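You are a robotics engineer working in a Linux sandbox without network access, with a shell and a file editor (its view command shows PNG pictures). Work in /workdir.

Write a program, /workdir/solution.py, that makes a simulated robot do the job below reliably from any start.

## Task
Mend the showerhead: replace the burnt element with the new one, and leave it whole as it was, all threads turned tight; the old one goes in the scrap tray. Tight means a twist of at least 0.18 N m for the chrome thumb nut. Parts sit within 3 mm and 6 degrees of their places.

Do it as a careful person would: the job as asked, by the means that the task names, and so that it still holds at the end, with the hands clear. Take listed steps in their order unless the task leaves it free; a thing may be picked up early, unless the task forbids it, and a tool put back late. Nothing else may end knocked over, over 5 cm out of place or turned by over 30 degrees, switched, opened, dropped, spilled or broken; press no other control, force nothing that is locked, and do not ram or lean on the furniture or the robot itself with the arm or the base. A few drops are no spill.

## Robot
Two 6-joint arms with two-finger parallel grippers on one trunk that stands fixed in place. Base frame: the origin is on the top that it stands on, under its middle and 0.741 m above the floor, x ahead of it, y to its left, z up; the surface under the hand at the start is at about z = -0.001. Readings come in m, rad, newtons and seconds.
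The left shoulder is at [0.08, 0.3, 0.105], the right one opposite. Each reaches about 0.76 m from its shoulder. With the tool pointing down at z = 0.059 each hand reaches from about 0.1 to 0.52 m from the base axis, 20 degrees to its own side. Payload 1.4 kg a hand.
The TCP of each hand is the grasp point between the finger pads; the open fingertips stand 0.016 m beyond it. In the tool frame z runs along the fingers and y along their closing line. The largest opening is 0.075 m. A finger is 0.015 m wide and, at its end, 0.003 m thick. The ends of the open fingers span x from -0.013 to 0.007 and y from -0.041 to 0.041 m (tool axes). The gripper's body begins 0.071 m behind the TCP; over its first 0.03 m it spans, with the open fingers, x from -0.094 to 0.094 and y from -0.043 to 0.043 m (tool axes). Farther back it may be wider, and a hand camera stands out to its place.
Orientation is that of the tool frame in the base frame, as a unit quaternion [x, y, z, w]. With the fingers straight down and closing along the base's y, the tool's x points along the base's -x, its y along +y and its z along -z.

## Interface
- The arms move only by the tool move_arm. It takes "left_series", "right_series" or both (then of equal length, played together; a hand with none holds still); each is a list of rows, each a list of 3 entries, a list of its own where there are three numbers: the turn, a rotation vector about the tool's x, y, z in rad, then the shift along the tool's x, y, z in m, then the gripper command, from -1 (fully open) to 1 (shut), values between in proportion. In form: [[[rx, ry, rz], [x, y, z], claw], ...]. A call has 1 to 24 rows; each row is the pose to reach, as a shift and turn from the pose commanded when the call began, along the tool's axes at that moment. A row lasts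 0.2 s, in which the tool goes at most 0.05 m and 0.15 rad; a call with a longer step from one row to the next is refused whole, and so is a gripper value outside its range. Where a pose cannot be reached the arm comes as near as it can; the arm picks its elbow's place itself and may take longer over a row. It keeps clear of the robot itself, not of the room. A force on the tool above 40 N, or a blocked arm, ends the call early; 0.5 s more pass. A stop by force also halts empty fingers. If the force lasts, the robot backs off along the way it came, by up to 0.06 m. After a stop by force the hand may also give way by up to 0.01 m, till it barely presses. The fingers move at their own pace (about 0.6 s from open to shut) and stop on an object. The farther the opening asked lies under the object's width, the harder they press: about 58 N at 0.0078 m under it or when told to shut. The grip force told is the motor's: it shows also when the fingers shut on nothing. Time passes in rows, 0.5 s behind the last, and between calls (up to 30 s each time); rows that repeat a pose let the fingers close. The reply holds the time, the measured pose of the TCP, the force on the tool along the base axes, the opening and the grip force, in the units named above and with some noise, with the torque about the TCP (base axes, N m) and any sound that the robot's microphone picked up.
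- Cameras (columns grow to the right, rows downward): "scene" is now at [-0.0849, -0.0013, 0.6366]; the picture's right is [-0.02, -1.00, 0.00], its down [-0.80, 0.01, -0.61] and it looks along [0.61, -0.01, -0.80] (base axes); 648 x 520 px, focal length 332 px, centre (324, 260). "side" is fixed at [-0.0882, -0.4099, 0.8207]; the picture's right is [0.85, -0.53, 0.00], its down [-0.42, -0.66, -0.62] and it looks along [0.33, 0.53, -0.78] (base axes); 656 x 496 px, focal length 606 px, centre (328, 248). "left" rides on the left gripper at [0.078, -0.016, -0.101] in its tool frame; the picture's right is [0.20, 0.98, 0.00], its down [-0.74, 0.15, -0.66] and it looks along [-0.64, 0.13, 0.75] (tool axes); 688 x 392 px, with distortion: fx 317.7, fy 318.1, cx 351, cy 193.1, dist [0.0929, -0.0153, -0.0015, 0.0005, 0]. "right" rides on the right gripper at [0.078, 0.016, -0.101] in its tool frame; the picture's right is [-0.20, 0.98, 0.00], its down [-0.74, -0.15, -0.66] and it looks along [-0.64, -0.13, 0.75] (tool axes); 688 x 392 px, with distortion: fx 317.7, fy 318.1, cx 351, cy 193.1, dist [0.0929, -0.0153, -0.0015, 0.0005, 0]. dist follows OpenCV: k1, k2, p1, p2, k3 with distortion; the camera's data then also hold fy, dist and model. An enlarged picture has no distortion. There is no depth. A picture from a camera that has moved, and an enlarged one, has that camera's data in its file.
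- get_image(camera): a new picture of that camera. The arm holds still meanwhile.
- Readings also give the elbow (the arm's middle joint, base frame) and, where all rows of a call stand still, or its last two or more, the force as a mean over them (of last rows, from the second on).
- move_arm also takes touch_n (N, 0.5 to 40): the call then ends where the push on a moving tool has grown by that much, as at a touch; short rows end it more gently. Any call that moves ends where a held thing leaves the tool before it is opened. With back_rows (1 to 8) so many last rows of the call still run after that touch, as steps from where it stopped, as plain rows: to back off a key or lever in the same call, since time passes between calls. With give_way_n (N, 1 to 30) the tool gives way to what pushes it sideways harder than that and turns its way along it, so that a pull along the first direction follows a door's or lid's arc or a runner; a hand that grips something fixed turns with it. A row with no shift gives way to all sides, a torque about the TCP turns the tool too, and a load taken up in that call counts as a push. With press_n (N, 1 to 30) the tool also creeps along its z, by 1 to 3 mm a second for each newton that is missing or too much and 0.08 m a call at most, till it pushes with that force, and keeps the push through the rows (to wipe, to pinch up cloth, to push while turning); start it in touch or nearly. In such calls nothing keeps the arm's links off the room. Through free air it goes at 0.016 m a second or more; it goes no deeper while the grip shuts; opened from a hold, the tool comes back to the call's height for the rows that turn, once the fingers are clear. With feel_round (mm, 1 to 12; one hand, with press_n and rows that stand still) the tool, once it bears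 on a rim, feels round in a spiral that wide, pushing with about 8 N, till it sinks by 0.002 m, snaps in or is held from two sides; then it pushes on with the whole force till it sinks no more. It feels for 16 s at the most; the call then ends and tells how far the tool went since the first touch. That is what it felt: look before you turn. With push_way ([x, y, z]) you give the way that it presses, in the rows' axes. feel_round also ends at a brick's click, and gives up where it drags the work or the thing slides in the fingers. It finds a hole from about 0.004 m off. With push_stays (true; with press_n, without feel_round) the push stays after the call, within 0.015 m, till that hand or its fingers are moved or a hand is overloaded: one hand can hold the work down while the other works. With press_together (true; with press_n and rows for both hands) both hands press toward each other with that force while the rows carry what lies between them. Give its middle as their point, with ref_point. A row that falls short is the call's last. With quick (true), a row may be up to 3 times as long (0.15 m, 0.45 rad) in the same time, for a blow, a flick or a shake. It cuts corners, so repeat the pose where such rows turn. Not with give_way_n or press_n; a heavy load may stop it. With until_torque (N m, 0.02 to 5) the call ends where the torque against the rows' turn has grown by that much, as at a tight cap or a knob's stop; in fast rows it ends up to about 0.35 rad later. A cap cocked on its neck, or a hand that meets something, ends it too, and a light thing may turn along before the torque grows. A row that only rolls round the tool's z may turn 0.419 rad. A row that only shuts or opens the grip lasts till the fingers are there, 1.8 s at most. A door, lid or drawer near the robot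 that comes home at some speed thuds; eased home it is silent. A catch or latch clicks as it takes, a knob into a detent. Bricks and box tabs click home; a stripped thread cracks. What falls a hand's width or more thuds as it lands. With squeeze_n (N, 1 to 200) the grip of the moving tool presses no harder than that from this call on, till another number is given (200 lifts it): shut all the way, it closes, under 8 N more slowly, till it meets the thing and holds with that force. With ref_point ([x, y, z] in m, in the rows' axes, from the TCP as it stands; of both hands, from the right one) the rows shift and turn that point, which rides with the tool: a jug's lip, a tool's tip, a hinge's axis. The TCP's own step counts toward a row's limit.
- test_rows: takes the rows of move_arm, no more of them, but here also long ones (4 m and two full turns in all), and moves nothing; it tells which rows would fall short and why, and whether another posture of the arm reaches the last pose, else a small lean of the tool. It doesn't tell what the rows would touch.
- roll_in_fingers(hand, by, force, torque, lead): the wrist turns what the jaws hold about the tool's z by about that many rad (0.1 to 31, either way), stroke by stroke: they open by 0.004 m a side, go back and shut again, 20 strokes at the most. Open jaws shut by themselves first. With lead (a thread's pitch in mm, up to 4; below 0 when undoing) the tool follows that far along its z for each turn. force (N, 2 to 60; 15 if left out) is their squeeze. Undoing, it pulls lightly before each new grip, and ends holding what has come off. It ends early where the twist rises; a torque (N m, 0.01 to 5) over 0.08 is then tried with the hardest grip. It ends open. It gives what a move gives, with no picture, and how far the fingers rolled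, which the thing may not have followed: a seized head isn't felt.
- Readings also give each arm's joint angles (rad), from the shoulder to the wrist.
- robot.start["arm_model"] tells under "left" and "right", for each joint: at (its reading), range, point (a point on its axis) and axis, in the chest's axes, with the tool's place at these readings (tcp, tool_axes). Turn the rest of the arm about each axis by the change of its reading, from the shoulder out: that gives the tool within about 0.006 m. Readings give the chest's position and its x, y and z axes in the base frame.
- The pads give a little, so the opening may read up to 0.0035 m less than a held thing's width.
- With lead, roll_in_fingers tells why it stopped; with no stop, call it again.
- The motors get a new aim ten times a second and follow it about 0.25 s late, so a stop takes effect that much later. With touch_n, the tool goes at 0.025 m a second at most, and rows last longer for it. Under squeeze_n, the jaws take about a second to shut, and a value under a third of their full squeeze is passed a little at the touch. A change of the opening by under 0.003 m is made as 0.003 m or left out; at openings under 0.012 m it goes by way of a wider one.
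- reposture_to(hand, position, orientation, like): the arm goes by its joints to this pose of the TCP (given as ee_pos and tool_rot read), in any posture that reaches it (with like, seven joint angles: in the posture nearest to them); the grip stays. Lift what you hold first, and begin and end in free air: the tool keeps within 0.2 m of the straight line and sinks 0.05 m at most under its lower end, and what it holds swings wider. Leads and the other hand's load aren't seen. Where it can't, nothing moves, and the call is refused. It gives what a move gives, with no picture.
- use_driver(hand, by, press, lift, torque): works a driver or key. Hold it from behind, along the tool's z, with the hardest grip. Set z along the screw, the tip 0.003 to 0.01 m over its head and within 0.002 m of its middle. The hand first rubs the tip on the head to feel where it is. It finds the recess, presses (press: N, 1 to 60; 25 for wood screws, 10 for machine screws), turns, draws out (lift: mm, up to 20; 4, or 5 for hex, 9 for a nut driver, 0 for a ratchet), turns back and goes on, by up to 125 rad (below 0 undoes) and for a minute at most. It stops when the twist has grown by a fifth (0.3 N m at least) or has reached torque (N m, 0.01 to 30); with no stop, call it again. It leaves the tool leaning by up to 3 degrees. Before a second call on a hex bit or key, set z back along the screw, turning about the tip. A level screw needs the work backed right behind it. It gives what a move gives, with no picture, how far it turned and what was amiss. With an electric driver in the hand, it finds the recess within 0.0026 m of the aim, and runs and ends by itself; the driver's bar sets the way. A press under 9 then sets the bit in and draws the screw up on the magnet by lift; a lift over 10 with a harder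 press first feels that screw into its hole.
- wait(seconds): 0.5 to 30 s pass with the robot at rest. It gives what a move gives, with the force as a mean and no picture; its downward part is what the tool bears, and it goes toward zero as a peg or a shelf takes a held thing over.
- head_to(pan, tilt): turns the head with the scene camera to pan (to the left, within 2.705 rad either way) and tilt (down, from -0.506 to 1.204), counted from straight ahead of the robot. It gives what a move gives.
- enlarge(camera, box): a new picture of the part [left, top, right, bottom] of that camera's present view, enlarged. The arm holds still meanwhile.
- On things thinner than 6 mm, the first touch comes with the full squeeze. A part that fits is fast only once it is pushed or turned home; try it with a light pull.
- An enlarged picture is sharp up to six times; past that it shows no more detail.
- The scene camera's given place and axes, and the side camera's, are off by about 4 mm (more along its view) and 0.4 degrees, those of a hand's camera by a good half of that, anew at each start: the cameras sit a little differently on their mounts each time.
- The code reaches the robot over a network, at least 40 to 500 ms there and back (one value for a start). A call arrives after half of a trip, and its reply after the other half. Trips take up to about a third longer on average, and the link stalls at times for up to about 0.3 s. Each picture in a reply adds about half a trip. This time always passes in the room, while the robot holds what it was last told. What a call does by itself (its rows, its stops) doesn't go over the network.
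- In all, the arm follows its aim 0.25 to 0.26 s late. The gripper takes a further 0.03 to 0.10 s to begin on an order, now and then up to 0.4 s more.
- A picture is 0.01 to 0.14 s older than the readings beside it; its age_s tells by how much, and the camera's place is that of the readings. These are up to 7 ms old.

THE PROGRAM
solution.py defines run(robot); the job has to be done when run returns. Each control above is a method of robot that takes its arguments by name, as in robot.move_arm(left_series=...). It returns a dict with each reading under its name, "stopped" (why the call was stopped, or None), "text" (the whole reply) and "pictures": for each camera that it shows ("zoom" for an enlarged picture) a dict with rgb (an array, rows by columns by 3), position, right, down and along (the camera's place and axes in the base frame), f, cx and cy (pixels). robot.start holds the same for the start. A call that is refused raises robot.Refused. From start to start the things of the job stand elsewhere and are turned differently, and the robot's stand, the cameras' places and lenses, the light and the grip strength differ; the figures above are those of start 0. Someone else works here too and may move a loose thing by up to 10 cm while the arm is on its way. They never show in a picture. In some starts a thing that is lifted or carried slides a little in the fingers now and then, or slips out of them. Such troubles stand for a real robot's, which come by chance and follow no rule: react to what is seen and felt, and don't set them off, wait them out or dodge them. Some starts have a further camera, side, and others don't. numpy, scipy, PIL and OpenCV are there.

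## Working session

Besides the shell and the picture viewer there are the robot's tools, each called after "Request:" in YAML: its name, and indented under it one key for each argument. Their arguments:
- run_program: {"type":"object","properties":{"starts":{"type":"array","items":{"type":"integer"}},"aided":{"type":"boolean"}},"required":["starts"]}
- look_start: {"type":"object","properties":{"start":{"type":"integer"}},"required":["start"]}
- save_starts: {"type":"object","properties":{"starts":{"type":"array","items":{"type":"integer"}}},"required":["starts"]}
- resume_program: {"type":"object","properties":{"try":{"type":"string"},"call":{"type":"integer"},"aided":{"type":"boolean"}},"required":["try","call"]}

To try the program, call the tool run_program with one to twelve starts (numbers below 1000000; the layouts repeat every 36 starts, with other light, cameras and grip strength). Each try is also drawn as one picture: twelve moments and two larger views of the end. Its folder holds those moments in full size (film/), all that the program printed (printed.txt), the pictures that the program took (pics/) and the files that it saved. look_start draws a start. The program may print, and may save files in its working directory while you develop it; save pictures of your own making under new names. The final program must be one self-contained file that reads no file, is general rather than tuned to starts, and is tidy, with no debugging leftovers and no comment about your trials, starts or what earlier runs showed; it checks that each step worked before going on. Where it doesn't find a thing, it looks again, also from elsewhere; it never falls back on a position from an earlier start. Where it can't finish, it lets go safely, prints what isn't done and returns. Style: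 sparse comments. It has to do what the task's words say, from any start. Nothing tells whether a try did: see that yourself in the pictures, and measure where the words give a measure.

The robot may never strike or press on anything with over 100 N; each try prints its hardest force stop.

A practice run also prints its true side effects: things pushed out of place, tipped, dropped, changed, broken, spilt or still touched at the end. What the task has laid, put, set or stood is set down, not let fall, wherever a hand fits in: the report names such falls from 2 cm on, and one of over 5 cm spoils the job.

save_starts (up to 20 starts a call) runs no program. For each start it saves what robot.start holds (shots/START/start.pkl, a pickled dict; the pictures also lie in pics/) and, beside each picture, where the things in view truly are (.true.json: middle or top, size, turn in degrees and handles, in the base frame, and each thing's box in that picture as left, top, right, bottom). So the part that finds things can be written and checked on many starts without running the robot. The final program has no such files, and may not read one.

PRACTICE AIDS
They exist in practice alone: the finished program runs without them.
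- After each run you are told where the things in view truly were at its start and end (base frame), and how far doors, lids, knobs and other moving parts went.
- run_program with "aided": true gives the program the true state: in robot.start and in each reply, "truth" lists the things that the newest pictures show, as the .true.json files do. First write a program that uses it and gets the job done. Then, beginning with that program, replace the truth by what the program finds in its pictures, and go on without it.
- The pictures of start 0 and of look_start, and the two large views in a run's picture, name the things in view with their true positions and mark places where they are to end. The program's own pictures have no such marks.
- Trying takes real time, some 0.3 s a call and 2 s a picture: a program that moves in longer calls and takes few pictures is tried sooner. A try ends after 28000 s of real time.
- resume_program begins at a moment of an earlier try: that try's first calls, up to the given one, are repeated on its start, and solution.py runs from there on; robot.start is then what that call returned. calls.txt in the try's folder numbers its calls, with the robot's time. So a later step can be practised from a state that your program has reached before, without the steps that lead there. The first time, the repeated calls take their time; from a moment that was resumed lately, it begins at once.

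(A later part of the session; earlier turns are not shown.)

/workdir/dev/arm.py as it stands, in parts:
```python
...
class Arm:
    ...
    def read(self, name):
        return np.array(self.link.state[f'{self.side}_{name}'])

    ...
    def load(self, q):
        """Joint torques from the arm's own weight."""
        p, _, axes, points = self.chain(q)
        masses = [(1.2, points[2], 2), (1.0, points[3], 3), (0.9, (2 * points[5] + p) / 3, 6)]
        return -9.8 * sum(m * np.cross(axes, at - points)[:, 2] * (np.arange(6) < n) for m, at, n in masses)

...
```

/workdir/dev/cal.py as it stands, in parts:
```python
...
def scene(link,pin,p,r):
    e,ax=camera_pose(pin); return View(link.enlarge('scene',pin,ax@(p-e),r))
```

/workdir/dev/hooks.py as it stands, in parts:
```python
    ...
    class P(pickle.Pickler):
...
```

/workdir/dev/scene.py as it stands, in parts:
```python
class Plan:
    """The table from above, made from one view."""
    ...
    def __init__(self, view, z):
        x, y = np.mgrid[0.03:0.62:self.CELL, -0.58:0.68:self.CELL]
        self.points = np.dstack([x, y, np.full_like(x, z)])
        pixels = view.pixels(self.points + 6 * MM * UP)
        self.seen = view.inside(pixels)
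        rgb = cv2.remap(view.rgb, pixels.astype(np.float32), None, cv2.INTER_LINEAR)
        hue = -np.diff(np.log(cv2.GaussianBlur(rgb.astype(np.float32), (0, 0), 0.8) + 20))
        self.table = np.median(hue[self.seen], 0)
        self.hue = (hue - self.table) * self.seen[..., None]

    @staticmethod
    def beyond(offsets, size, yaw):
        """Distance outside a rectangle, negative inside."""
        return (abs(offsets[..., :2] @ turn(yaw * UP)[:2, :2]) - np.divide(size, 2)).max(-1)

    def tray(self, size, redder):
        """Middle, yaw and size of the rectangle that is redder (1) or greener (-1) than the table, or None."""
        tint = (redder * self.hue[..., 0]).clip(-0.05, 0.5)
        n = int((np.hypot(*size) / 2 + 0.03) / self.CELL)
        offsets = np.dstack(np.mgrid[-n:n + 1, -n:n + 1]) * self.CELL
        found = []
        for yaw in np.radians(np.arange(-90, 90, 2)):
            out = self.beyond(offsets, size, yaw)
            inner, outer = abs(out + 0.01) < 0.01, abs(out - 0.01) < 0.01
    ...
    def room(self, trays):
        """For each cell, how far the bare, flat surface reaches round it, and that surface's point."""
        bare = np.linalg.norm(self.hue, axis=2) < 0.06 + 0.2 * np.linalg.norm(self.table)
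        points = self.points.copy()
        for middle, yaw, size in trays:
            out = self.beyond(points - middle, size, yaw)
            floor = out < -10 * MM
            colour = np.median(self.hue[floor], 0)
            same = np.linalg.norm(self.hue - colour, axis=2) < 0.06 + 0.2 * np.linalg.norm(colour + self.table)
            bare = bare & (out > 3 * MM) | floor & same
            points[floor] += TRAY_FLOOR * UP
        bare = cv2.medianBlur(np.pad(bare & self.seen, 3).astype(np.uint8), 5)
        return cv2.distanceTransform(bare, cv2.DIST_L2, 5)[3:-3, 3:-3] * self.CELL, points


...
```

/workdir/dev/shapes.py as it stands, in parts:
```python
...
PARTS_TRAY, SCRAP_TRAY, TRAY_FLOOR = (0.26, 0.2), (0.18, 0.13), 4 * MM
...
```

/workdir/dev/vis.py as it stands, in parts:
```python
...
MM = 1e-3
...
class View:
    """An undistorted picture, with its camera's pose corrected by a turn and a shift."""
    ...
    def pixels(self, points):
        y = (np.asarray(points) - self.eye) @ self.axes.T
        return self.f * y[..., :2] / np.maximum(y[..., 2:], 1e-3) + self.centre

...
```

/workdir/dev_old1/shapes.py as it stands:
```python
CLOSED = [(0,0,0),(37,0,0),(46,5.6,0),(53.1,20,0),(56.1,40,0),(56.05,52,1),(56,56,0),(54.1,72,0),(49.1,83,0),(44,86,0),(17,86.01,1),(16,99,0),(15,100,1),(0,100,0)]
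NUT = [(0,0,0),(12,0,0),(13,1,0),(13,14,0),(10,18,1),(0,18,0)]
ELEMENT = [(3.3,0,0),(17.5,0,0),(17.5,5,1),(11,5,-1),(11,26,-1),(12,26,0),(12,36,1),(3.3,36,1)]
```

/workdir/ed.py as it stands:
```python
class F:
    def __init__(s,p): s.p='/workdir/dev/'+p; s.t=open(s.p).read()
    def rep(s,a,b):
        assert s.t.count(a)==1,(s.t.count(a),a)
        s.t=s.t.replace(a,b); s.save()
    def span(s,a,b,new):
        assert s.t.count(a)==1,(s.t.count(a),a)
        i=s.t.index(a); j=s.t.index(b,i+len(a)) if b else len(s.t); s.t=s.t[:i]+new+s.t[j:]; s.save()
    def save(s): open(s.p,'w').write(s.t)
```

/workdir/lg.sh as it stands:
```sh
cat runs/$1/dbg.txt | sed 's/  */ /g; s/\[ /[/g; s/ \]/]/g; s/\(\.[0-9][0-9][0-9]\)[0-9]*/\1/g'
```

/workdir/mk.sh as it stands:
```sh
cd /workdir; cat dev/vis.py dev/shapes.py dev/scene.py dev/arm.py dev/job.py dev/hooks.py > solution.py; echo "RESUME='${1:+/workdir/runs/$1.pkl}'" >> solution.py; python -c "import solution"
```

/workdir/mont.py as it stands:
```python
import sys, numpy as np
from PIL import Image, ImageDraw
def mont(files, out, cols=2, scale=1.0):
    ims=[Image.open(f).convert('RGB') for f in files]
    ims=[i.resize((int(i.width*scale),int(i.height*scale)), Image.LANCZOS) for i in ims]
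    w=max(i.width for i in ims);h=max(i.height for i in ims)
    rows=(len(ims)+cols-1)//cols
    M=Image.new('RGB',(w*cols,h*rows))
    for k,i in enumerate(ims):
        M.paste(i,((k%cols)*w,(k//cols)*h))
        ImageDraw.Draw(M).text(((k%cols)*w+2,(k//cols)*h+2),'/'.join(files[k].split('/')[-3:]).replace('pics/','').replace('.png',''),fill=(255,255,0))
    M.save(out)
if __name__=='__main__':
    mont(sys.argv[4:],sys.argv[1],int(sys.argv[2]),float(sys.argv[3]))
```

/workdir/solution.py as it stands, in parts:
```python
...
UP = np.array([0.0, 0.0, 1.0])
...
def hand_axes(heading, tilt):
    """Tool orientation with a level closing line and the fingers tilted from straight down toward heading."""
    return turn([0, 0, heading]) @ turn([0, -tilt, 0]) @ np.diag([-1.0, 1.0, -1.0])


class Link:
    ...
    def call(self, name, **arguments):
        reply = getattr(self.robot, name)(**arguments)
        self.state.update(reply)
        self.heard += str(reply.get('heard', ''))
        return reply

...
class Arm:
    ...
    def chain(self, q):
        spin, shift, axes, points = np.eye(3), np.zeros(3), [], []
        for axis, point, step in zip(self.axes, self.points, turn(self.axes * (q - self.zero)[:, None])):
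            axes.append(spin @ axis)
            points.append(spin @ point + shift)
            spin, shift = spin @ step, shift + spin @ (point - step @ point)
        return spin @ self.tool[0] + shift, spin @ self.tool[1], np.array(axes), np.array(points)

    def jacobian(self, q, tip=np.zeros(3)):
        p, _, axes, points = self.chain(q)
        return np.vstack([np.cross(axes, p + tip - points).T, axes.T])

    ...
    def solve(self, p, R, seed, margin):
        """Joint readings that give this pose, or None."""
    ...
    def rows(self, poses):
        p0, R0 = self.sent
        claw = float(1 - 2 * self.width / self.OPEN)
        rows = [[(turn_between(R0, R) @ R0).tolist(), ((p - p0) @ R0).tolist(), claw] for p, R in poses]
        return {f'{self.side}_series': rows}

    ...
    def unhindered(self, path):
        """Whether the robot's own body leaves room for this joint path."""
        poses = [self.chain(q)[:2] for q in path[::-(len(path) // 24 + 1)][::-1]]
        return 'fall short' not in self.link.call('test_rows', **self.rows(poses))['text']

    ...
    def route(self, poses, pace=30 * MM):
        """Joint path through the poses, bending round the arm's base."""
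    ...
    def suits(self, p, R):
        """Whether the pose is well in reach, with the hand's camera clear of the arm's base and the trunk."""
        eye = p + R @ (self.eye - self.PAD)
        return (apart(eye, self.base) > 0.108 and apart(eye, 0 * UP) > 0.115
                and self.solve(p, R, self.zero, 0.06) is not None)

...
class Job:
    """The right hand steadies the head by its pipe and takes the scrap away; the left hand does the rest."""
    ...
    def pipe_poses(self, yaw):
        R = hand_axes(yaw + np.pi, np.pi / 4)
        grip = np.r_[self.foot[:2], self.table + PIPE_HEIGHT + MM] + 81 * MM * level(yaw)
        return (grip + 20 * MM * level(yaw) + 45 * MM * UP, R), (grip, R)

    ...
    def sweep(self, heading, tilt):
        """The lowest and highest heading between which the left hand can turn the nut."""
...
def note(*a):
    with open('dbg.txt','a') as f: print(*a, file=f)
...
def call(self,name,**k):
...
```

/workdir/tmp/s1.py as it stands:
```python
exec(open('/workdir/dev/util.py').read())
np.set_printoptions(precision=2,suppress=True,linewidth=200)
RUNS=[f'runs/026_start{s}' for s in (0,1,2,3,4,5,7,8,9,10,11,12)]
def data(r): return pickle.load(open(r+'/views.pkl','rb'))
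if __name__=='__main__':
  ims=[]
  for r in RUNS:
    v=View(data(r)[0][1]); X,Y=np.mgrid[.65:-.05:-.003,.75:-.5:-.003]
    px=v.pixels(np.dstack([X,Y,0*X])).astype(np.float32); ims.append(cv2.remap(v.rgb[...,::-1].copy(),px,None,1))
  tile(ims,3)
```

```bash
cd /workdir && for s in 0 2 7 9; do echo "# $s"; ./lg.sh 029_start$s | grep -E "^ tw" | awk '{printf "%s/%s/%.1f/%.0f ", $2,$3,$4,$5}'; echo; ./lg.sh 029_start$s | grep -E "^ (pull|press)" | awk '{printf "%s%s ", $1,$2}'; echo;  ./lg.sh 029_start$s | grep -E "^(peck|held|scrap|spot|stayed)" | cut -c1-150; done; ./lg.sh 029_start4 | grep -E "^(spot|laid)" | cut -c1-150 | head -20
```

```text
# 0
0.18/2.1/24.5/358 0.31/2.7/24.5/354 0.27/3.0/24.5/350 0.42/3.6/24.5/348 
pull4 pull6 pull8 pull10 pull12 pull14 pull4 pull6 pull8 pull10 pull12 pull14 press8 press11 press14 press17 press20 
spot [0.294 0.356 0.006] 0.011
spot [0.369 0.278 0.006] 0.004
spot [0.339 0.227 0.006] 0.002
spot [0.351 0.314 0.006] -0.016
spot [0.297 0.224 0.006] -0.019
spot [0.348 0.188 0.006] -0.024
spot [0.255 0.527 0.002] 0.031
spot [0.369 0.278 0.006] 0.024
stayed [0.561 0.31 0.082] 0.638
scrap [0.273 -0.232 0.006] [0.272 -0.234 0.006] 0.670 -0.063 burnt:[279 -230 21] y-116 t0 | tray:[274 -229 6] y-88 t0
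held [-0.2 -0.1 1.] [-1.1 -0.8 0.4] 0.66 new:[364 34 143] y173 t2
peck [0. 0. 0.] #513 miss=[-0.5 0.3 5.4] F=[2. -2.4 2.3] Tz=0.04 w=25.3 new:[364 35 126] y173 t1
held [-0.1 -0. 1.1] [-0.6 0. 0.2] 0.63 chamber:[366 33 142] y-86 t1
peck [0. 0. 0.] #576 miss=[-0.8 0.3 -0.2] F=[0.4 0.1 -0.3] Tz=0.05 w=53.2 chamber:[364 35 84] y-86 t1
held [1.2 -0.1 0.7] [-1.2 0. 0.4] 0.65 plate:[364 31 151] y-84 t1
peck [0. 0. 0.] #615 miss=[-0.2 0.2 6.4] F=[1.5 -2. 0.6] Tz=0.02 w=31.0 plate:[364 33 99] y-84 t1
held [1. -0.2 0.2] [-1.8 0.1 0.7] 0.49 nut:[361 38 131] y-96 t3
peck [0. 0. 0.] #649 miss=[0.5 -0.4 8.3] F=[0.8 -0.4 1.] Tz=-0.01 w=24.5 nut:[365 33 120] y-96 t2
held [0.9 -0.2 0.3] [-1.8 -0.2 0.6] 0.48 nut:[364 34 126] y-96 t0
peck [0. 0. 0.] #656 miss=[-1.1 0.6 7.8] F=[-0.4 0.1 1.4] Tz=0.01 w=24.5 nut:[363 33 119] y-96 t1
held [1. -0.3 0.2] [-1.6 -0.3 0.6] 0.48 nut:[364 33 129] y-96 t1
peck [2.983 0.319 0.] #671 miss=[-0.5 1.1 7.8] F=[0.7 -0.1 2.7] Tz=0.03 w=24.5 nut:[368 35 119] y-96 t1
held [0.9 -0.2 -0.] [-1.5 -0.2 0.5] 0.48 nut:[368 35 128] y-96 t1
peck [-2.983 -0.319 0.] #685 miss=[-1.6 -0.4 8.] F=[0.7 -0.3 2.7] Tz=0.0 w=24.5 nut:[361 33 119] y-95 t1
held [1. -0. 0.3] [-1.6 -0.3 0.6] 0.48 nut:[361 33 128] y-95 t1
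peck [1.215 2.743 0.] #693 miss=[-1.1 0.3 2.9] F=[0.8 -1.2 2.8] Tz=0.03 w=24.5 nut:[365 36 114] y-96 t0
# 2
0.16/1.4/24.5/91 0.21/2.0/24.5/88 0.22/1.9/24.5/86 0.34/2.7/24.5/85 
pull4 pull6 pull8 pull10 pull12 press8 press11 press14 press17 press20 
spot [0.453 0.326 -0.001] 0.031
spot [0.327 0.398 -0.001] 0.030
spot [0.351 0.158 0.003] 0.030
stayed [0.661 -0.074 0.254] 0.640
scrap [0.27 -0.167 0.003] [0.271 -0.165 0.002] 0.689 -0.047 burnt:[270 -164 20] y-131 t0 | tray:[251 -176 4] y-109 t0
held [-2.2 0.2 0.6] [-0.2 -0. 0.1] 0.63 new:[327 -6 140] y-54 t1
peck [0. 0. 0.] #1239 miss=[0.1 -0.2 6.5] F=[0.5 0.2 0.9] Tz=-0.03 w=24.8 new:[324 -5 125] y-53 t1
held [-2. -0.1 1.] [0.1 0.4 -0.] 0.61 new:[325 -5 137] y-53 t1
peck [0. 0. 0.] #1246 miss=[-0.4 -0.2 5.9] F=[0.5 -1.3 0.4] Tz=-0.04 w=24.8 new:[324 -4 125] y-53 t1
held [-1. 0.1 1.6] [0.2 0.5 -0.1] 0.61 chamber:[323 -9 144] y-117 t0
peck [0. 0. 0.] #1311 miss=[0.2 1.2 1.2] F=[-1.6 1.3 -1.2] Tz=0.0 w=53.4 chamber:[323 -6 84] y-117 t1
held [-1.5 0.1 1.1] [-0.7 0.6 0.3] 0.58 plate:[324 -9 151] y-118 t1
peck [0. 0. 0.] #1347 miss=[0.7 0. 0.9] F=[-0.9 1.8 -1.7] Tz=-0.03 w=30.9 plate:[323 -7 91] y-118 t1
held [-0.4 -0.3 0.3] [-0.8 0.2 0.3] 0.46 nut:[320 -8 132] y-34 t1
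peck [0. 0. 0.] #1379 miss=[0.5 0.9 6.1] F=[-1.2 1.9 0.4] Tz=-0.01 w=24.8 nut:[323 -7 116] y-34 t0
held [-0.7 -0. 0.4] [-0.7 0.3 0.3] 0.43 nut:[323 -7 127] y-34 t0
peck [0. 0. 0.] #1391 miss=[0.7 -0. 7.5] F=[1.8 -0.6 2.6] Tz=0.02 w=24.5 nut:[323 -8 117] y-34 t1
held [-0.8 0.2 0.4] [-0.7 0.3 0.3] 0.42 nut:[322 -8 127] y-34 t1
peck [2.676 -1.357 0.] #1400 miss=[0.3 -1.5 8.1] F=[-0.6 0.2 0.] Tz=-0.01 w=24.5 nut:[325 -11 118] y-34 t1
held [-0.7 -0. -0.1] [-0.4 0.6 0.1] 0.43 nut:[324 -10 125] y-34 t1
peck [-2.676 1.357 0.] #1408 miss=[-0.4 0.2 8.3] F=[0. 0.6 1.6] Tz=0.04 w=24.5 nut:[320 -6 118] y-34 t1
held [-0.7 0. 0.2] [-0.4 0.2 0.1] 0.45 nut:[320 -6 126] y-34 t0
peck [2.513 1.639 0.] #1420 miss=[-1.1 0.3 3.3] F=[-1.7 3.1 -1.1] Tz=0.04 w=24.5 nut:[323 -6 113] y-35 t0
# 7
0.17/1.2/24.5/99 0.15/1.8/24.5/95 0.37/2.5/24.5/91 
pull4 pull6 pull8 pull10 pull12 pull14 press8 press11 press14 press17 press20 
spot [0.333 0.434 -0.006] 0.031
spot [0.333 0.227 -0.002] 0.013
spot [0.378 0.518 -0.006] 0.030
stayed [0.202 0.301 0.507] 0.654
scrap [0.275 -0.291 -0.002] [0.288 -0.298 -0.003] 0.630 -0.035 burnt:[287 -286 15] y-154 t0 | tray:[233 -258 -1] y-99 t0
held [0.9 0.2 2.1] [-0.1 -0.3 0.1] 0.68 new:[382 -13 133] y153 t0
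peck [0. 0. 0.] #459 miss=[-0.4 -0.8 0.2] F=[0.9 -1.2 -0.4] Tz=0.0 w=25.7 new:[380 -16 114] y152 t0
held [1. 0.1 0.9] [-0.6 0.1 0.3] 0.69 chamber:[377 -20 137] y-110 t1
peck [0. 0. 0.] #519 miss=[-0. 0.3 -2.3] F=[-0.7 -0.8 -0.7] Tz=-0.03 w=53.3 chamber:[379 -18 76] y-110 t0
held [0.1 0.2 0.6] [-0.3 0.3 0.1] 0.61 plate:[379 -20 144] y-109 t0
peck [0. 0. 0.] #558 miss=[1.3 0. 3.] F=[0.9 -1. 0.4] Tz=0.02 w=31.0 plate:[380 -19 89] y-109 t1
held [0.4 -0.2 -0.9] [-0.6 0. 0.3] 0.48 nut:[380 -19 128] y-18 t0
peck [0. 0. 0.] #595 miss=[-0.5 0.8 4.2] F=[-0.9 -1.4 1.] Tz=0.02 w=24.8 nut:[380 -18 108] y-17 t0
# 9
0.13/2.3/24.4/90 0.23/2.9/24.4/87 0.18/2.7/24.4/86 0.22/2.8/24.4/85 0.33/3.6/24.4/83 0.41/4.0/24.4/81 
pull4 pull6 pull8 pull10 pull12 pull14 press8 press11 press14 press17 press20 press23 
spot [0.432 0.365 -0.006] 0.031
spot [0.336 0.221 -0.002] 0.030
spot [0.342 0.398 -0.006] 0.030
stayed [-1.07 0.022 0.065] 0.636
scrap [0.267 -0.223 -0.002] [0.273 -0.224 -0.001] 0.575 -0.048 burnt:[272 -223 16] y-138 t0 | tray:[238 -226 1] y-114 t0
held [2.2 -0.1 4.6] [-0. -0.2 0.] 0.68 new:[254 15 131] y14 t0
peck [0. 0. 0.] #459 miss=[0.3 -0.1 1.6] F=[-0.5 0.2 0.9] Tz=0.02 w=24.1 new:[256 16 117] y14 t0
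held [-0.9 0.1 3.3] [-0.9 0.5 0.3] 0.6 chamber:[257 16 137] y-104 t1
peck [0. 0. 0.] #516 miss=[-0.2 -0.4 -1.2] F=[-0.4 1.6 -1.6] Tz=0.02 w=53.1 chamber:[254 16 79] y-104 t0
held [-0.2 -0. 0.] [-0.7 0.6 0.3] 0.67 plate:[255 13 146] y-101 t0
peck [0. 0. 0.] #554 miss=[0.1 0.9 -1.2] F=[0.2 0.6 -1.7] Tz=0.0 w=31.0 plate:[255 16 86] y-101 t1
held [-0.5 -0.4 -0.] [-0.5 0.3 0.2] 0.48 nut:[253 17 129] y-16 t1
peck [0. 0. 0.] #592 miss=[0.5 -0.2 3.2] F=[1.9 0.2 4.7] Tz=0.0 w=24.8 nut:[255 16 109] y-17 t0
spot [0.246 0.107 0.001] 0.006
laid [245.9 105.9 -0.3] nut:[244 106 7] y-86 t0
spot [0.333 0.14 0.001] 0.009
laid [333.3 138.2 -3.3] plate:[332 136 25] y-119 t0
spot [0.288 0.221 0.001] -0.003
spot [0.336 0.224 0.001] -0.011
spot [0.378 0.221 0.001] -0.012
spot [0.282 0.086 0.001] -0.024
spot [0.378 0.077 0.001] -0.023
spot [0.246 0.041 -0.003] -0.015
spot [0.273 0.005 -0.003] -0.020
spot [0.282 0.083 0.001] -0.022
spot [0.318 0.038 -0.003] -0.021
spot [0.375 0.074 0.001] -0.020
spot [0.288 0.221 0.001] -0.003
spot [0.336 0.224 0.001] -0.011
spot [0.378 0.221 0.001] -0.012
spot [0.282 0.086 0.001] -0.024
spot [0.378 0.077 0.001] -0.023
spot [0.273 0.026 -0.003] -0.005
```

```bash
cd /workdir && sed -n 458,474p runs/029_start0/calls.txt | cut -c1-140; ./lg.sh 029_start0 | grep -B3 -A5 "MOVED 469" | cut -c1-160; ls runs/029_start4/pics | grep -v json | tail -20; ls runs/029_start4; cat tmp/s2.py | head -40
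```

```text
458 703.1 s move_arm
459 703.3 s enlarge
460 703.8 s test_rows
461 703.9 s test_rows
462 704.1 s test_rows
463 707.5 s move_arm
464 707.6 s test_rows
465 710.1 s move_arm
466 710.2 s enlarge
467 711.5 s move_arm
468 711.7 s test_rows
469 713.9 s move_arm
470 716.3 s move_arm
471 718.2 s move_arm
472 720.8 s move_arm
473 722.1 s move_arm
474 722.2 s test_rows
pipe #456 miss=[0.2 -0.8 -1.3] F=[-0.1 -0.2 0.5] Tz=0.02 w=25.3 body:[367 8 55] y-85 t0
inspect [358.9 32.4 2.9] [-0.2 0.1] 0.83
find [278.8 289.2 5.9] [1.9 1.7 -1.6] 0.73 new:[284 291 21] y-150 t0
MOVED 469 new element [0.284, 0.291, 0.021] [0.242, 0.325, 0.021] 0
pinch #472 miss=[0.4 1.1 0.] F=[0.7 0.8 0.9] Tz=0.04 w=0.0 new:[242 325 21] y-150 t0
TROUBLE 472 put_on Trouble('the fingers missed the new element') body:[367 8 55] y-85 t0 | plate:[258 533 26] y-40 t0 | new:[242 325 21] y-150 t0 | nut:[297 359
inspect [358.6 32.2 3.] [-0.2 0.] 0.84
find [282.9 324.8 6.9] [4.1 35.6 1.] 0.07 new:[242 325 21] y-150 t0
find [237.2 323. 6.2] [2.1 2.2 -1.9] 0.72 new:[242 325 21] y-150 t0
163_zoom.png
164_zoom.png
176_zoom.png
182_zoom.png
184_zoom.png
244_zoom.png
302_zoom.png
358_zoom.png
398_zoom.png
403_zoom.png
433_zoom.png
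434_zoom.png
437_zoom.png
438_zoom.png
440_zoom.png
441_zoom.png
443_zoom.png
444_zoom.png
447_zoom.png
448_zoom.png
c0.pkl
c1.pkl
c2.pkl
c3.pkl
c4.pkl
c5.pkl
calls.txt
dbg.txt
film
film.png
pics
printed.txt
solution.py
views.pkl
__name__='x'; exec(open('/workdir/tmp/s1.py').read()); exec(open('/workdir/dev/scene.py').read())
import time
ims=[]; H=Shape(BODY,PLATE.seated,NUT.seated)
for r in RUNS:
    D=data(r); T=D[-1][2]; foot=np.array(T['chrome thumb nut']['centre'])-.109*UP
    t0=time.time(); P=Plan(View(D[0][1]),foot[2]); out=r[14:]; trays=[]
    for size,sg,n in((PARTS_TRAY,-1,'shower parts tray'),(SCRAP_TRAY,1,'scrap tray')):
        m,y=P.tray(size,sg); trays.append((m,y,size)); out+=f" | {((m-T[n]['centre'])[:2]*1000).round()} {np.degrees(y)-90-T[n]['yaw']:.0f} {np.array(P.dbg)}"
    room,pts=P.room(trays)
    v=View(D[1][1]); f,a,sc=v.search(H,foot,UP,.02,.01,np.arange(-2,3)*.01); y,s=pipe_yaw(v,f)
    print(out,((f-foot)*1000).round(),round(sc,2),'yaw',round(np.degrees(y)-T['shower head body']['yaw'],1),np.array(v.dbg[0])[:,1],round(v.dbg[1],2),round(time.time()-t0,1))
    px=View(D[0][1]).pixels(P.points).astype(np.float32); im=cv2.remap(D[0][1]['rgb'][...,::-1].copy(),px,None,1); im[room==0]//=3; im[room>.07]=255; ims.append(im[::-1,::-1])
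tile(ims,3)
```

```bash
cd /workdir && ls runs/029_start4/pics | tail -4; cat runs/029_start4/pics/447_zoom.json 2>/dev/null | cut -c1-400; python mont.py tmp/a.png 2 0.8 runs/029_start4/pics/447_zoom.png runs/029_start4/pics/448_zoom.png
```

```text
447_zoom.json
447_zoom.png
448_zoom.json
448_zoom.png
{"position": [-0.0897, -0.0002, 0.6307], "right": [-0.0018, -1.0, 0.0], "down": [-0.842, 0.0015, -0.5395], "along": [0.5395, -0.001, -0.842], "f": 269.1, "cx": 324.0, "cy": 260.0, "age_s": 0.103}
```

View /workdir/tmp/a.png

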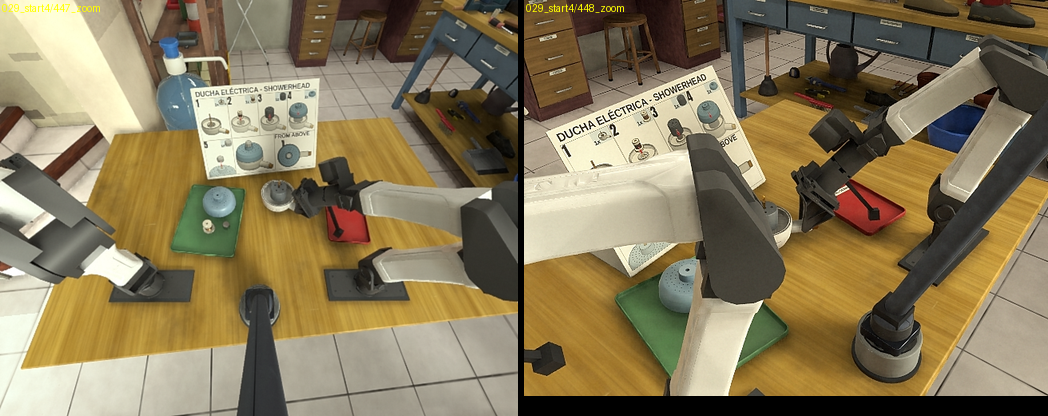

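```bash
cd /workdir && cat > tmp/p1.py <<'E'
import json,sys,glob
exec(open('/workdir/dev/vis.py').read()); exec(open('/workdir/dev/shapes.py').read()); exec(open('/workdir/dev/scene.py').read())
def pic(p):
    d=json.load(open(p[:-4]+'.json')); d['rgb']=cv2.imread(p)[...,::-1]; return d
ims=[]
for p in sys.argv[1:]:
    v=View(pic(p)); P=Plan(v,-0.003); trays=[t for t in (P.tray(PARTS_TRAY,-1),P.tray(SCRAP_TRAY,1)) if t]
    room,pts=P.room(trays); print(P.table,[(t[0].round(3),round(t[1],2)) for t in trays])
    px=v.pixels(P.points).astype(np.float32); im=cv2.remap(v.rgb[...,::-1].copy(),px,None,1); a=im.copy(); im[room==0]//=3; im[room>.05]=255
    ims.append(np.vstack([a[::-1,::-1],im[::-1,::-1]]))
cv2.imwrite('/workdir/tmp/a.png',cv2.resize(np.hstack(ims),None,fx=1.5,fy=1.5))
E
python tmp/p1.py runs/029_start4/pics/447_zoom.png
```

```text
[0.17344832 0.43847275] [(array([ 0.276,  0.161, -0.003]), np.float64(-0.1))]
```

View /workdir/tmp/a.png

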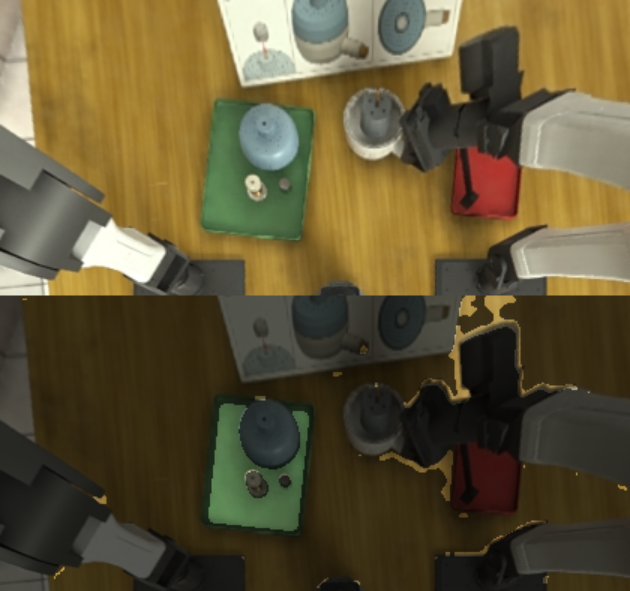

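```bash
cd /workdir && python - <<'E'
from ed import F
f=F('scene.py')
f.rep("""        self.table = np.median(hue[self.seen], 0)
""","""        samples = hue[self.seen & (x < 0.45) & (y > -0.15) & (y < 0.55)][::20]
        votes = self.alike(samples, samples[:, None])
        self.table = np.median(samples[votes[votes.sum(1).argmax()]], 0)
""")
f.rep("""    @staticmethod
    def beyond(""","""    @staticmethod
    def alike(hues, hue):
        return np.linalg.norm(hues - hue, axis=-1) < 0.06 + 0.2 * np.linalg.norm(hue, axis=-1)

    @staticmethod
    def beyond(""")
f.rep("""        bare = np.linalg.norm(self.hue, axis=2) < 0.06 + 0.2 * np.linalg.norm(self.table)
""","""        hue = self.hue + self.table
        bare = self.alike(hue, self.table)
""")
f.rep("""            colour = np.median(self.hue[floor], 0)
            same = np.linalg.norm(self.hue - colour, axis=2) < 0.06 + 0.2 * np.linalg.norm(colour + self.table)
            bare = bare & (out > 3 * MM) | floor & same
""","""            bare = bare & (out > 3 * MM) | floor & self.alike(hue, np.median(hue[floor], 0))
""")
E
python - <<'E'
import glob,json
for r in sorted(glob.glob('/workdir/runs/029_start[02479]'))+['/workdir/runs/027_start8','/workdir/runs/027_start1']:
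    w=[p for p in sorted(glob.glob(r+'/pics/*.json')) if (d:=json.load(open(p)))['f']<400 and d['position'][2]>.55 and abs(d['position'][1])<.1]
    print(w[min(3,len(w)-1)][:-5].replace('/workdir/','')+'.png',end=' ')
E
```

```text
runs/029_start0/pics/106_zoom.png runs/029_start2/pics/1103_zoom.png runs/029_start4/pics/176_zoom.png runs/029_start7/pics/102_zoom.png runs/029_start9/pics/102_zoom.png runs/027_start8/pics/128_zoom.png runs/027_start1/pics/130_zoom.png 
```

```bash
cd /workdir && sed -i 's/fx=1.5,fy=1.5/fx=.7,fy=.7/' tmp/p1.py && python tmp/p1.py runs/029_start0/pics/106_zoom.png runs/029_start2/pics/1103_zoom.png runs/029_start4/pics/447_zoom.png runs/029_start7/pics/102_zoom.png runs/029_start4/pics/448_zoom.png
cat > dev/x1.py <<'E'

def probe(self):
    note('foot',self.foot,np.degrees(self.yaw))
    def why(arm,path):
        poses=[arm.chain(q)[:2] for q in path[::-(len(path)//24+1)][::-1]]
        t=self.link.call('test_rows',**arm.rows(poses))['text']
        return 'ok' if 'fall short' not in t else f'n{len(poses)} '+t[t.index('fall short')+10:][:110].replace('\n',' ')
    def visit(arm,poses,burdens):
        if not all(arm.suits(*p) for p in poses): return 'unsuited'
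        p,R=poses[0]
        path=arm.route([(np.r_[p[:2],max(p[2],.15)],R),*poses],60*MM)
        out=[why(arm,path)]
        if out[0]=='ok':
            for b in burdens: out.append(f'{b}:'+why(arm,path+[path[-1]+b*arm.jacobian(path[-1])[2]/arm.STIFFNESS]))
        return out
    for yaw in (-2.6,-2.3,-2.0,-1.7,-1.4,-1.1):
        note('R',round(np.degrees(yaw)),visit(self.right,self.pipe_poses(yaw),(-10,-16,-22)))
        for tilt in (.35,):
            R=hand_axes(yaw+np.pi/2,tilt)
            note('   L',tilt,round(np.ptp(self.sweep(yaw+np.pi/2,tilt)),1),visit(self.left,[(self.foot+.182*UP,R),(self.foot+.07*UP,R)],(-30,-24,20,30)))
Job.steps=lambda self:[0,0,('probe',lambda:probe(self))]
E
./mk.sh 029_start3/c2 && cat dev/x1.py >> solution.py
```

```text
[0.28259683 0.55427027] [(array([ 0.312,  0.287, -0.003]), np.float64(-0.56)), (array([ 0.282, -0.235, -0.003]), np.float64(0.0))]
[0.09333992 0.3472364 ] [(array([ 0.336,  0.188, -0.003]), np.float64(-0.14))]
[0.21128225 0.721333  ] [(array([ 0.276,  0.161, -0.003]), np.float64(-0.1))]
[0.32833815 0.11824751] [(array([ 0.291,  0.215, -0.003]), np.float64(0.03)), (array([ 0.246, -0.259, -0.003]), np.float64(-0.14))]
[0.24070072 0.73742247] [(array([ 0.276,  0.158, -0.003]), np.float64(-0.1)), (array([ 0.264, -0.292, -0.003]), np.float64(-0.14))]
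```

View /workdir/tmp/a.png

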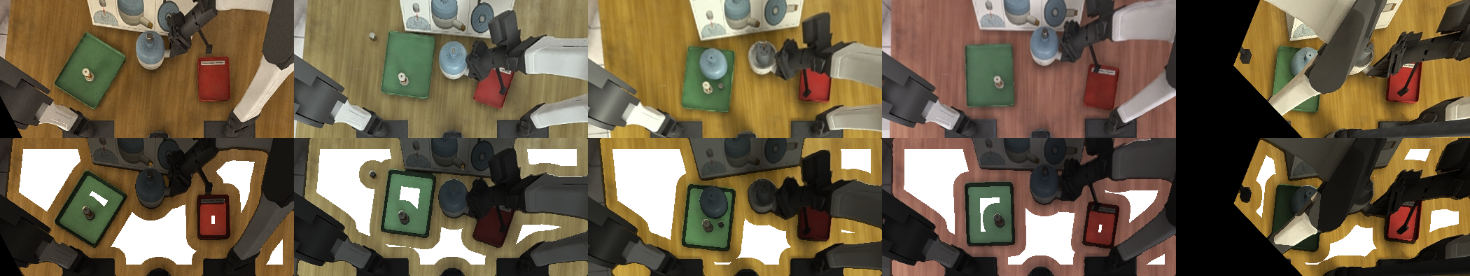

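Request:
resume_program:
  try: "029_start3"
  call: 63
  aided: true

```text
start 3: the program ran to its end; ended at 100 s after 31 calls; force stops 0; side effects: none; picture: runs/030_start3/film.png
truly, at the start (base frame, m): shower head body middle [0.21, 0.023, 0.055], turned -69.0 degrees; pale blue spray plate middle [0.199, 0.049, 0.073], turned -69.0 degrees; new element middle [0.233, 0.213, 0.022], turned -177.0 degrees; chrome thumb nut middle [0.199, 0.049, 0.109], turned -69.0 degrees; scrap tray inside top [0.319, -0.184, 0.004], turned -72.0 degrees; shower parts tray middle [0.3, 0.245, 0.006], turned -85.0 degrees; scrap tray middle [0.319, -0.184, 0.006], turned -72.0 degrees; shower head leaflet middle [0.559, 0.066, 0.133], turned -85.0 degrees
truly, at the end (base frame, m): shower head body middle [0.21, 0.023, 0.055], turned -69.0 degrees; pale blue spray plate middle [0.199, 0.049, 0.073], turned -69.0 degrees; new element middle [0.233, 0.213, 0.022], turned -177.0 degrees; chrome thumb nut middle [0.199, 0.049, 0.109], turned -69.0 degrees; scrap tray inside top [0.319, -0.184, 0.004], turned -72.0 degrees; shower parts tray middle [0.3, 0.245, 0.006], turned -85.0 degrees; scrap tray middle [0.319, -0.184, 0.006], turned -72.0 degrees
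```

```bash
cd /workdir && ./lg.sh 030_start3 | cut -c1-330 | head -16
```

```text
== 2 probe 63 86.4
foot [0.197 0.053 0.002] -69.031
R -149 unsuited
 L 0.35 1.9 ['ok', '-30:ok', '-24:ok', '20:ok', '30:ok']
R -132 unsuited
 L 0.35 1.9 ['ok', '-30:ok', '-24:ok', '20:ok', '30:ok']
R -115 ['ok', "-10:n22 : row 22 (row 22: the arm would meet the robot's body; short by 0.024 m and 0.087 rad; no clear posture reache", "-16:n22 : row 22 (row 22: the arm would meet the robot's body; short by 0.061 m and 0.244 rad; no clear posture reache", "-22:n22 : row 22 (row 22: the arm would meet the robot's body; short by
 L 0.35 1.6 ['ok', '-30:ok', '-24:ok', '20:ok', '30:ok']
R -97 ['ok', '-10:ok', "-16:n12 : row 12 (row 12: the arm would meet the robot's body; short by 0.027 m and 0.07 rad; no clear posture reaches", "-22:n12 : row 12 (row 12: the arm would meet the robot's body; short by 0.052 m and 0.192 rad; no clear posture reache"]
 L 0.35 0.0 unsuited
R -80 ['ok', '-10:ok', '-16:ok', '-22:ok']
 L 0.35 0.0 unsuited
R -63 ['ok', '-10:ok', '-16:ok', '-22:ok']
 L 0.35 0.0 unsuited
== DONE 94 body:[210 23 55] y-69 t0 | plate:[199 49 73] y-69 t0 | new:[233 213 22] y-177 t0 | nut:[199 49 109] y-69 t0 | tray:[300 245 6] y-85 t0 | tray:[319 -184 6] y-72 t0 | leaflet:[559 66 133] y-85 t0
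```

```bash
cd /workdir && cat > dev/x1.py <<'E'

def probe(self):
    note('foot',self.foot,np.degrees(self.yaw))
    def visit(arm,poses,burdens):
        if not all(arm.solve(*p,arm.zero,.06) is not None for p in poses): return 'ik'
        s='' if all(arm.suits(*p) for p in poses) else 'u'
        p,R=poses[0]
        path=arm.route([(np.r_[p[:2],max(p[2],.15)],R),*poses],60*MM)
        if not arm.unhindered(path): return s+'X'
        return s+''.join('-+'[arm.unhindered(path+[path[-1]+b*arm.jacobian(path[-1])[2]/arm.STIFFNESS])] for b in burdens)
    for yaw in np.radians([-140,-125,-115,-105,-95,-85,-75]):
        out=[]
        for t in (.6,.785,.95):
            (a,_),(g,_)=self.pipe_poses(yaw); R=hand_axes(yaw+np.pi,t)
            out.append(visit(self.right,[(a,R),(g,R)],(-10,-16,-22)))
        out.append('|')
        for skew in (0,.3):
          for tilt in (.35,.52):
            R=hand_axes(yaw+np.pi/2-skew,tilt)
            out.append(visit(self.left,[(self.foot+.182*UP,R),(self.foot+.07*UP,R)],(-30,-24,24)))
        note(round(np.degrees(yaw)),*out)
Job.steps=lambda self:[0,0,('probe',lambda:probe(self))]
E
./mk.sh 029_start5/c2 && cat dev/x1.py >> solution.py
```

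```text
(no output)
```

Request:
resume_program:
  try: "029_start5"
  call: 63
  aided: true

```text
start 5: the program ran to its end; ended at 114 s after 145 calls; force stops 0; side effects: none; picture: runs/031_start5/film.png
truly, at the start (base frame, m): shower head body middle [0.213, -0.086, 0.054], turned -87.0 degrees; pale blue spray plate middle [0.212, -0.058, 0.071], turned -87.0 degrees; new element middle [0.253, 0.13, 0.02], turned 15.0 degrees; chrome thumb nut middle [0.212, -0.058, 0.107], turned -87.0 degrees; scrap tray inside top [0.238, -0.319, 0.002], turned -82.0 degrees; scrap tray middle [0.238, -0.319, 0.005], turned -82.0 degrees; shower parts tray middle [0.276, 0.16, 0.005], turned -112.0 degrees; shower head leaflet middle [0.555, -0.073, 0.131], turned -87.0 degrees
truly, at the end (base frame, m): shower head body middle [0.213, -0.086, 0.054], turned -87.0 degrees; pale blue spray plate middle [0.212, -0.058, 0.071], turned -87.0 degrees; new element middle [0.253, 0.13, 0.02], turned 15.0 degrees; chrome thumb nut middle [0.212, -0.058, 0.107], turned -87.0 degrees; scrap tray inside top [0.238, -0.319, 0.002], turned -82.0 degrees; scrap tray middle [0.238, -0.319, 0.005], turned -82.0 degrees; shower parts tray middle [0.276, 0.16, 0.005], turned -112.0 degrees
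```

```bash
cd /workdir && ./lg.sh 031_start5 | cut -c1-130 | head -9; ./mk.sh 029_start3/c2 && cat dev/x1.py >> solution.py
```

```text
== 2 probe 63 76.7
foot [0.205 -0.058 -0.] -87.089
-140 +-- --- --- | +++ +++ +++ +++
-125 uX uX uX | u+++ u+++ +++ +++
-115 uX uX uX | u+++ u+++ u+++ u+++
-105 uX uX uX | u+++ u-++ u+++ u+++
-95 +++ ++- ++- | ik u+++ u+++ u+++
-85 +++ +++ +++ | ik ik u+++ u-++
-75 +++ +++ +++ | ik ik ik u+++
```

Request:
resume_program:
  try: "029_start3"
  call: 63
  aided: true

```text
start 3: the program ran to its end; ended at 165 s after 196 calls; force stops 0; side effects: none; picture: runs/032_start3/film.png
truly, at the start (base frame, m): shower head body middle [0.21, 0.023, 0.055], turned -69.0 degrees; pale blue spray plate middle [0.199, 0.049, 0.073], turned -69.0 degrees; new element middle [0.233, 0.213, 0.022], turned -177.0 degrees; chrome thumb nut middle [0.199, 0.049, 0.109], turned -69.0 degrees; scrap tray inside top [0.319, -0.184, 0.004], turned -72.0 degrees; shower parts tray middle [0.3, 0.245, 0.006], turned -85.0 degrees; scrap tray middle [0.319, -0.184, 0.006], turned -72.0 degrees; shower head leaflet middle [0.559, 0.066, 0.133], turned -85.0 degrees
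truly, at the end (base frame, m): shower head body middle [0.21, 0.023, 0.055], turned -69.0 degrees; pale blue spray plate middle [0.199, 0.049, 0.073], turned -69.0 degrees; new element middle [0.233, 0.213, 0.022], turned -177.0 degrees; chrome thumb nut middle [0.199, 0.049, 0.109], turned -69.0 degrees; scrap tray inside top [0.319, -0.184, 0.004], turned -72.0 degrees; shower parts tray middle [0.3, 0.245, 0.006], turned -85.0 degrees; scrap tray middle [0.319, -0.184, 0.006], turned -72.0 degrees
```

```bash
cd /workdir && ./lg.sh 032_start3 | cut -c1-130 | head -9; python - <<'E'
import json,glob,numpy as np
for s in range(18):
    T={t['name']:t for p in glob.glob(f'/workdir/shots/{s}/pics/*.true.json') for t in (lambda d:d if isinstance(d,list) else d.get('things',d))(json.load(open(p)))}
    print(s,T['chrome thumb nut']['centre'][:2],T['shower head body']['yaw'],end=' | ')
E
```

```text
== 2 probe 63 86.4
foot [0.197 0.053 0.002] -69.031
-140 u+++ u+++ u+++ | +++ +++ +++ +++
-125 +++ +-- ++- | +++ +++ +++ +++
-115 +-- --- +-- | +++ +++ +++ +++
-105 ++- --- +-- | u+++ u+++ +++ +++
-95 +++ ++- ++- | u+++ u+++ +++ +++
-85 +++ +++ +++ | u+++ u+++ u+++ u+++
-75 +++ +++ +++ | u+++ u--+ u+++ u+++
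0 [0.359, 0.033] -84.0 | 1 [0.213, -0.037] -123.0 | 2 [0.314, -0.007] -176.0 | 3 [0.199, 0.049] -69.0 | 4 [0.342, -0.065] -135.0 | 5 [0.212, -0.058] -87.0 | 6 [0.281, 0.015] -106.0 | 7 [0.372, -0.017] -112.0 | 8 [0.287, -0.006] -39.0 | 9 [0.251, 0.016] -102.0 | 10 [0.333, 0.095] -120.0 | 11 [0.298, -0.036] -66.0 | 12 [0.331, 0.071] -82.0 | 13 [0.296, 0.117] -71.0 | 14 [0.269, -0.041] -128.0 | 15 [0.276, -0.077] -78.0 | 16 [0.205, -0.017] -39.0 | 17 [0.202, 0.134] -117.0 | 
```

```bash
cd /workdir; cat tmp/n1.py; cat showviews.py
```

```text
import pickle,glob,sys
exec(open('/workdir/solution.py').read().split('import pickle, time')[0])
np.set_printoptions(precision=2,suppress=True,linewidth=200)
res={}
for r in sorted(glob.glob('runs/027*')):
  for tag,p,T in pickle.load(open(r+'/views.pkl','rb')):
    if 'inspect' not in tag: continue
    b=T['shower head body']; foot=np.array(b['centre'])-.028*level(np.radians(b['yaw']))-.055*UP
    stack=[q for q in (OLD,NEW,CHAMBER,PLATE,NUT) for n,t in T.items() if q.name in n and apart(np.array(t['centre']),foot)<.01]
    v=View(p); f,ax,sc=v.search(head_shape(stack),foot,UP,.025,.03,np.arange(-12,13,4)*MM)
    if sc<.35: continue
    def rise(part,f,ax):
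        fits=[v.fit(part.shape,f+(part.seat+h*MM)*ax,ax,.6*MM,.01,4) for h in range(8)]; at,_,s=max(fits,key=lambda x:x[2]); return ((at-f)@ax-part.seat)*1000,s
    if stack:
        h,s=rise(stack[-1],f,ax); res.setdefault(stack[-1].name,[]).append(s)
        if stack[-1] is NUT: res.setdefault('h',[]).append(h)
    nxt={None:OLD,OLD:CHAMBER,NEW:CHAMBER,CHAMBER:PLATE,PLATE:NUT}.get(stack[-1] if stack else None)
    if nxt:
        f,ax,sc=v.search(head_shape(stack+[nxt]),foot,UP,.025,.03,np.arange(-12,13,4)*MM); res.setdefault('no '+nxt.name,[]).append(rise(nxt,f,ax)[1])
for k,x in res.items(): print(k,np.round(x,1) if k=='h' else np.percentile(x,[0,10,50,100]))
import sys,pickle,cv2,numpy as np
V=pickle.load(open(sys.argv[1]+'/views.pkl','rb')); cols=int(sys.argv[2]); S=float(sys.argv[3])
idx=eval(sys.argv[4]) if len(sys.argv)>4 else range(len(V))
ims=[]
for i in idx:
    tag,p,_=V[i]; im=p['rgb'][...,::-1]
    if p['down'][2]>0: im=im[::-1,::-1]
    im=cv2.resize(im,None,fx=S*640/im.shape[1],fy=S*640/im.shape[1],interpolation=cv2.INTER_AREA); cv2.putText(im,f'{i} {tag}',(3,14),0,.45,(0,255,255),1); ims.append(im)
h=max(i.shape[0] for i in ims);w=max(i.shape[1] for i in ims)
rows=[ims[i:i+cols] for i in range(0,len(ims),cols)]
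out=[]
for r in rows:
    h=max(i.shape[0] for i in r); M=np.zeros((h,w*cols,3),np.uint8)
    for k,i in enumerate(r): M[:i.shape[0],k*w:k*w+i.shape[1]]=i
    out.append(M)
cv2.imwrite('/workdir/tmp/a.png',np.vstack(out))
```

```bash
cd /workdir && python - <<'E'
import pickle
V=pickle.load(open('runs/029_start2/views.pkl','rb')); print([(i,v[0]) for i,v in enumerate(V)][-22:])
E
python showviews.py runs/029_start2 3 0.7 "[-1,-5,-9,-10,-14,-16]"
```

```text
[(17, 'held 1297'), (18, 'inspect 1321'), (19, 'inspect 1323'), (20, 'find 1330'), (21, 'held 1340'), (22, 'inspect 1357'), (23, 'inspect 1359'), (24, 'find 1366'), (25, 'held 1376'), (26, 'held 1381'), (27, 'held 1393'), (28, 'held 1402'), (29, 'held 1410'), (30, 'inspect 1430'), (31, 'inspect 1481'), (32, 'inspect 1531'), (33, 'inspect 1569'), (34, 'inspect 1585'), (35, 'inspect 1601'), (36, 'inspect 1612'), (37, 'inspect 1622'), (38, 'inspect 1632')]
```

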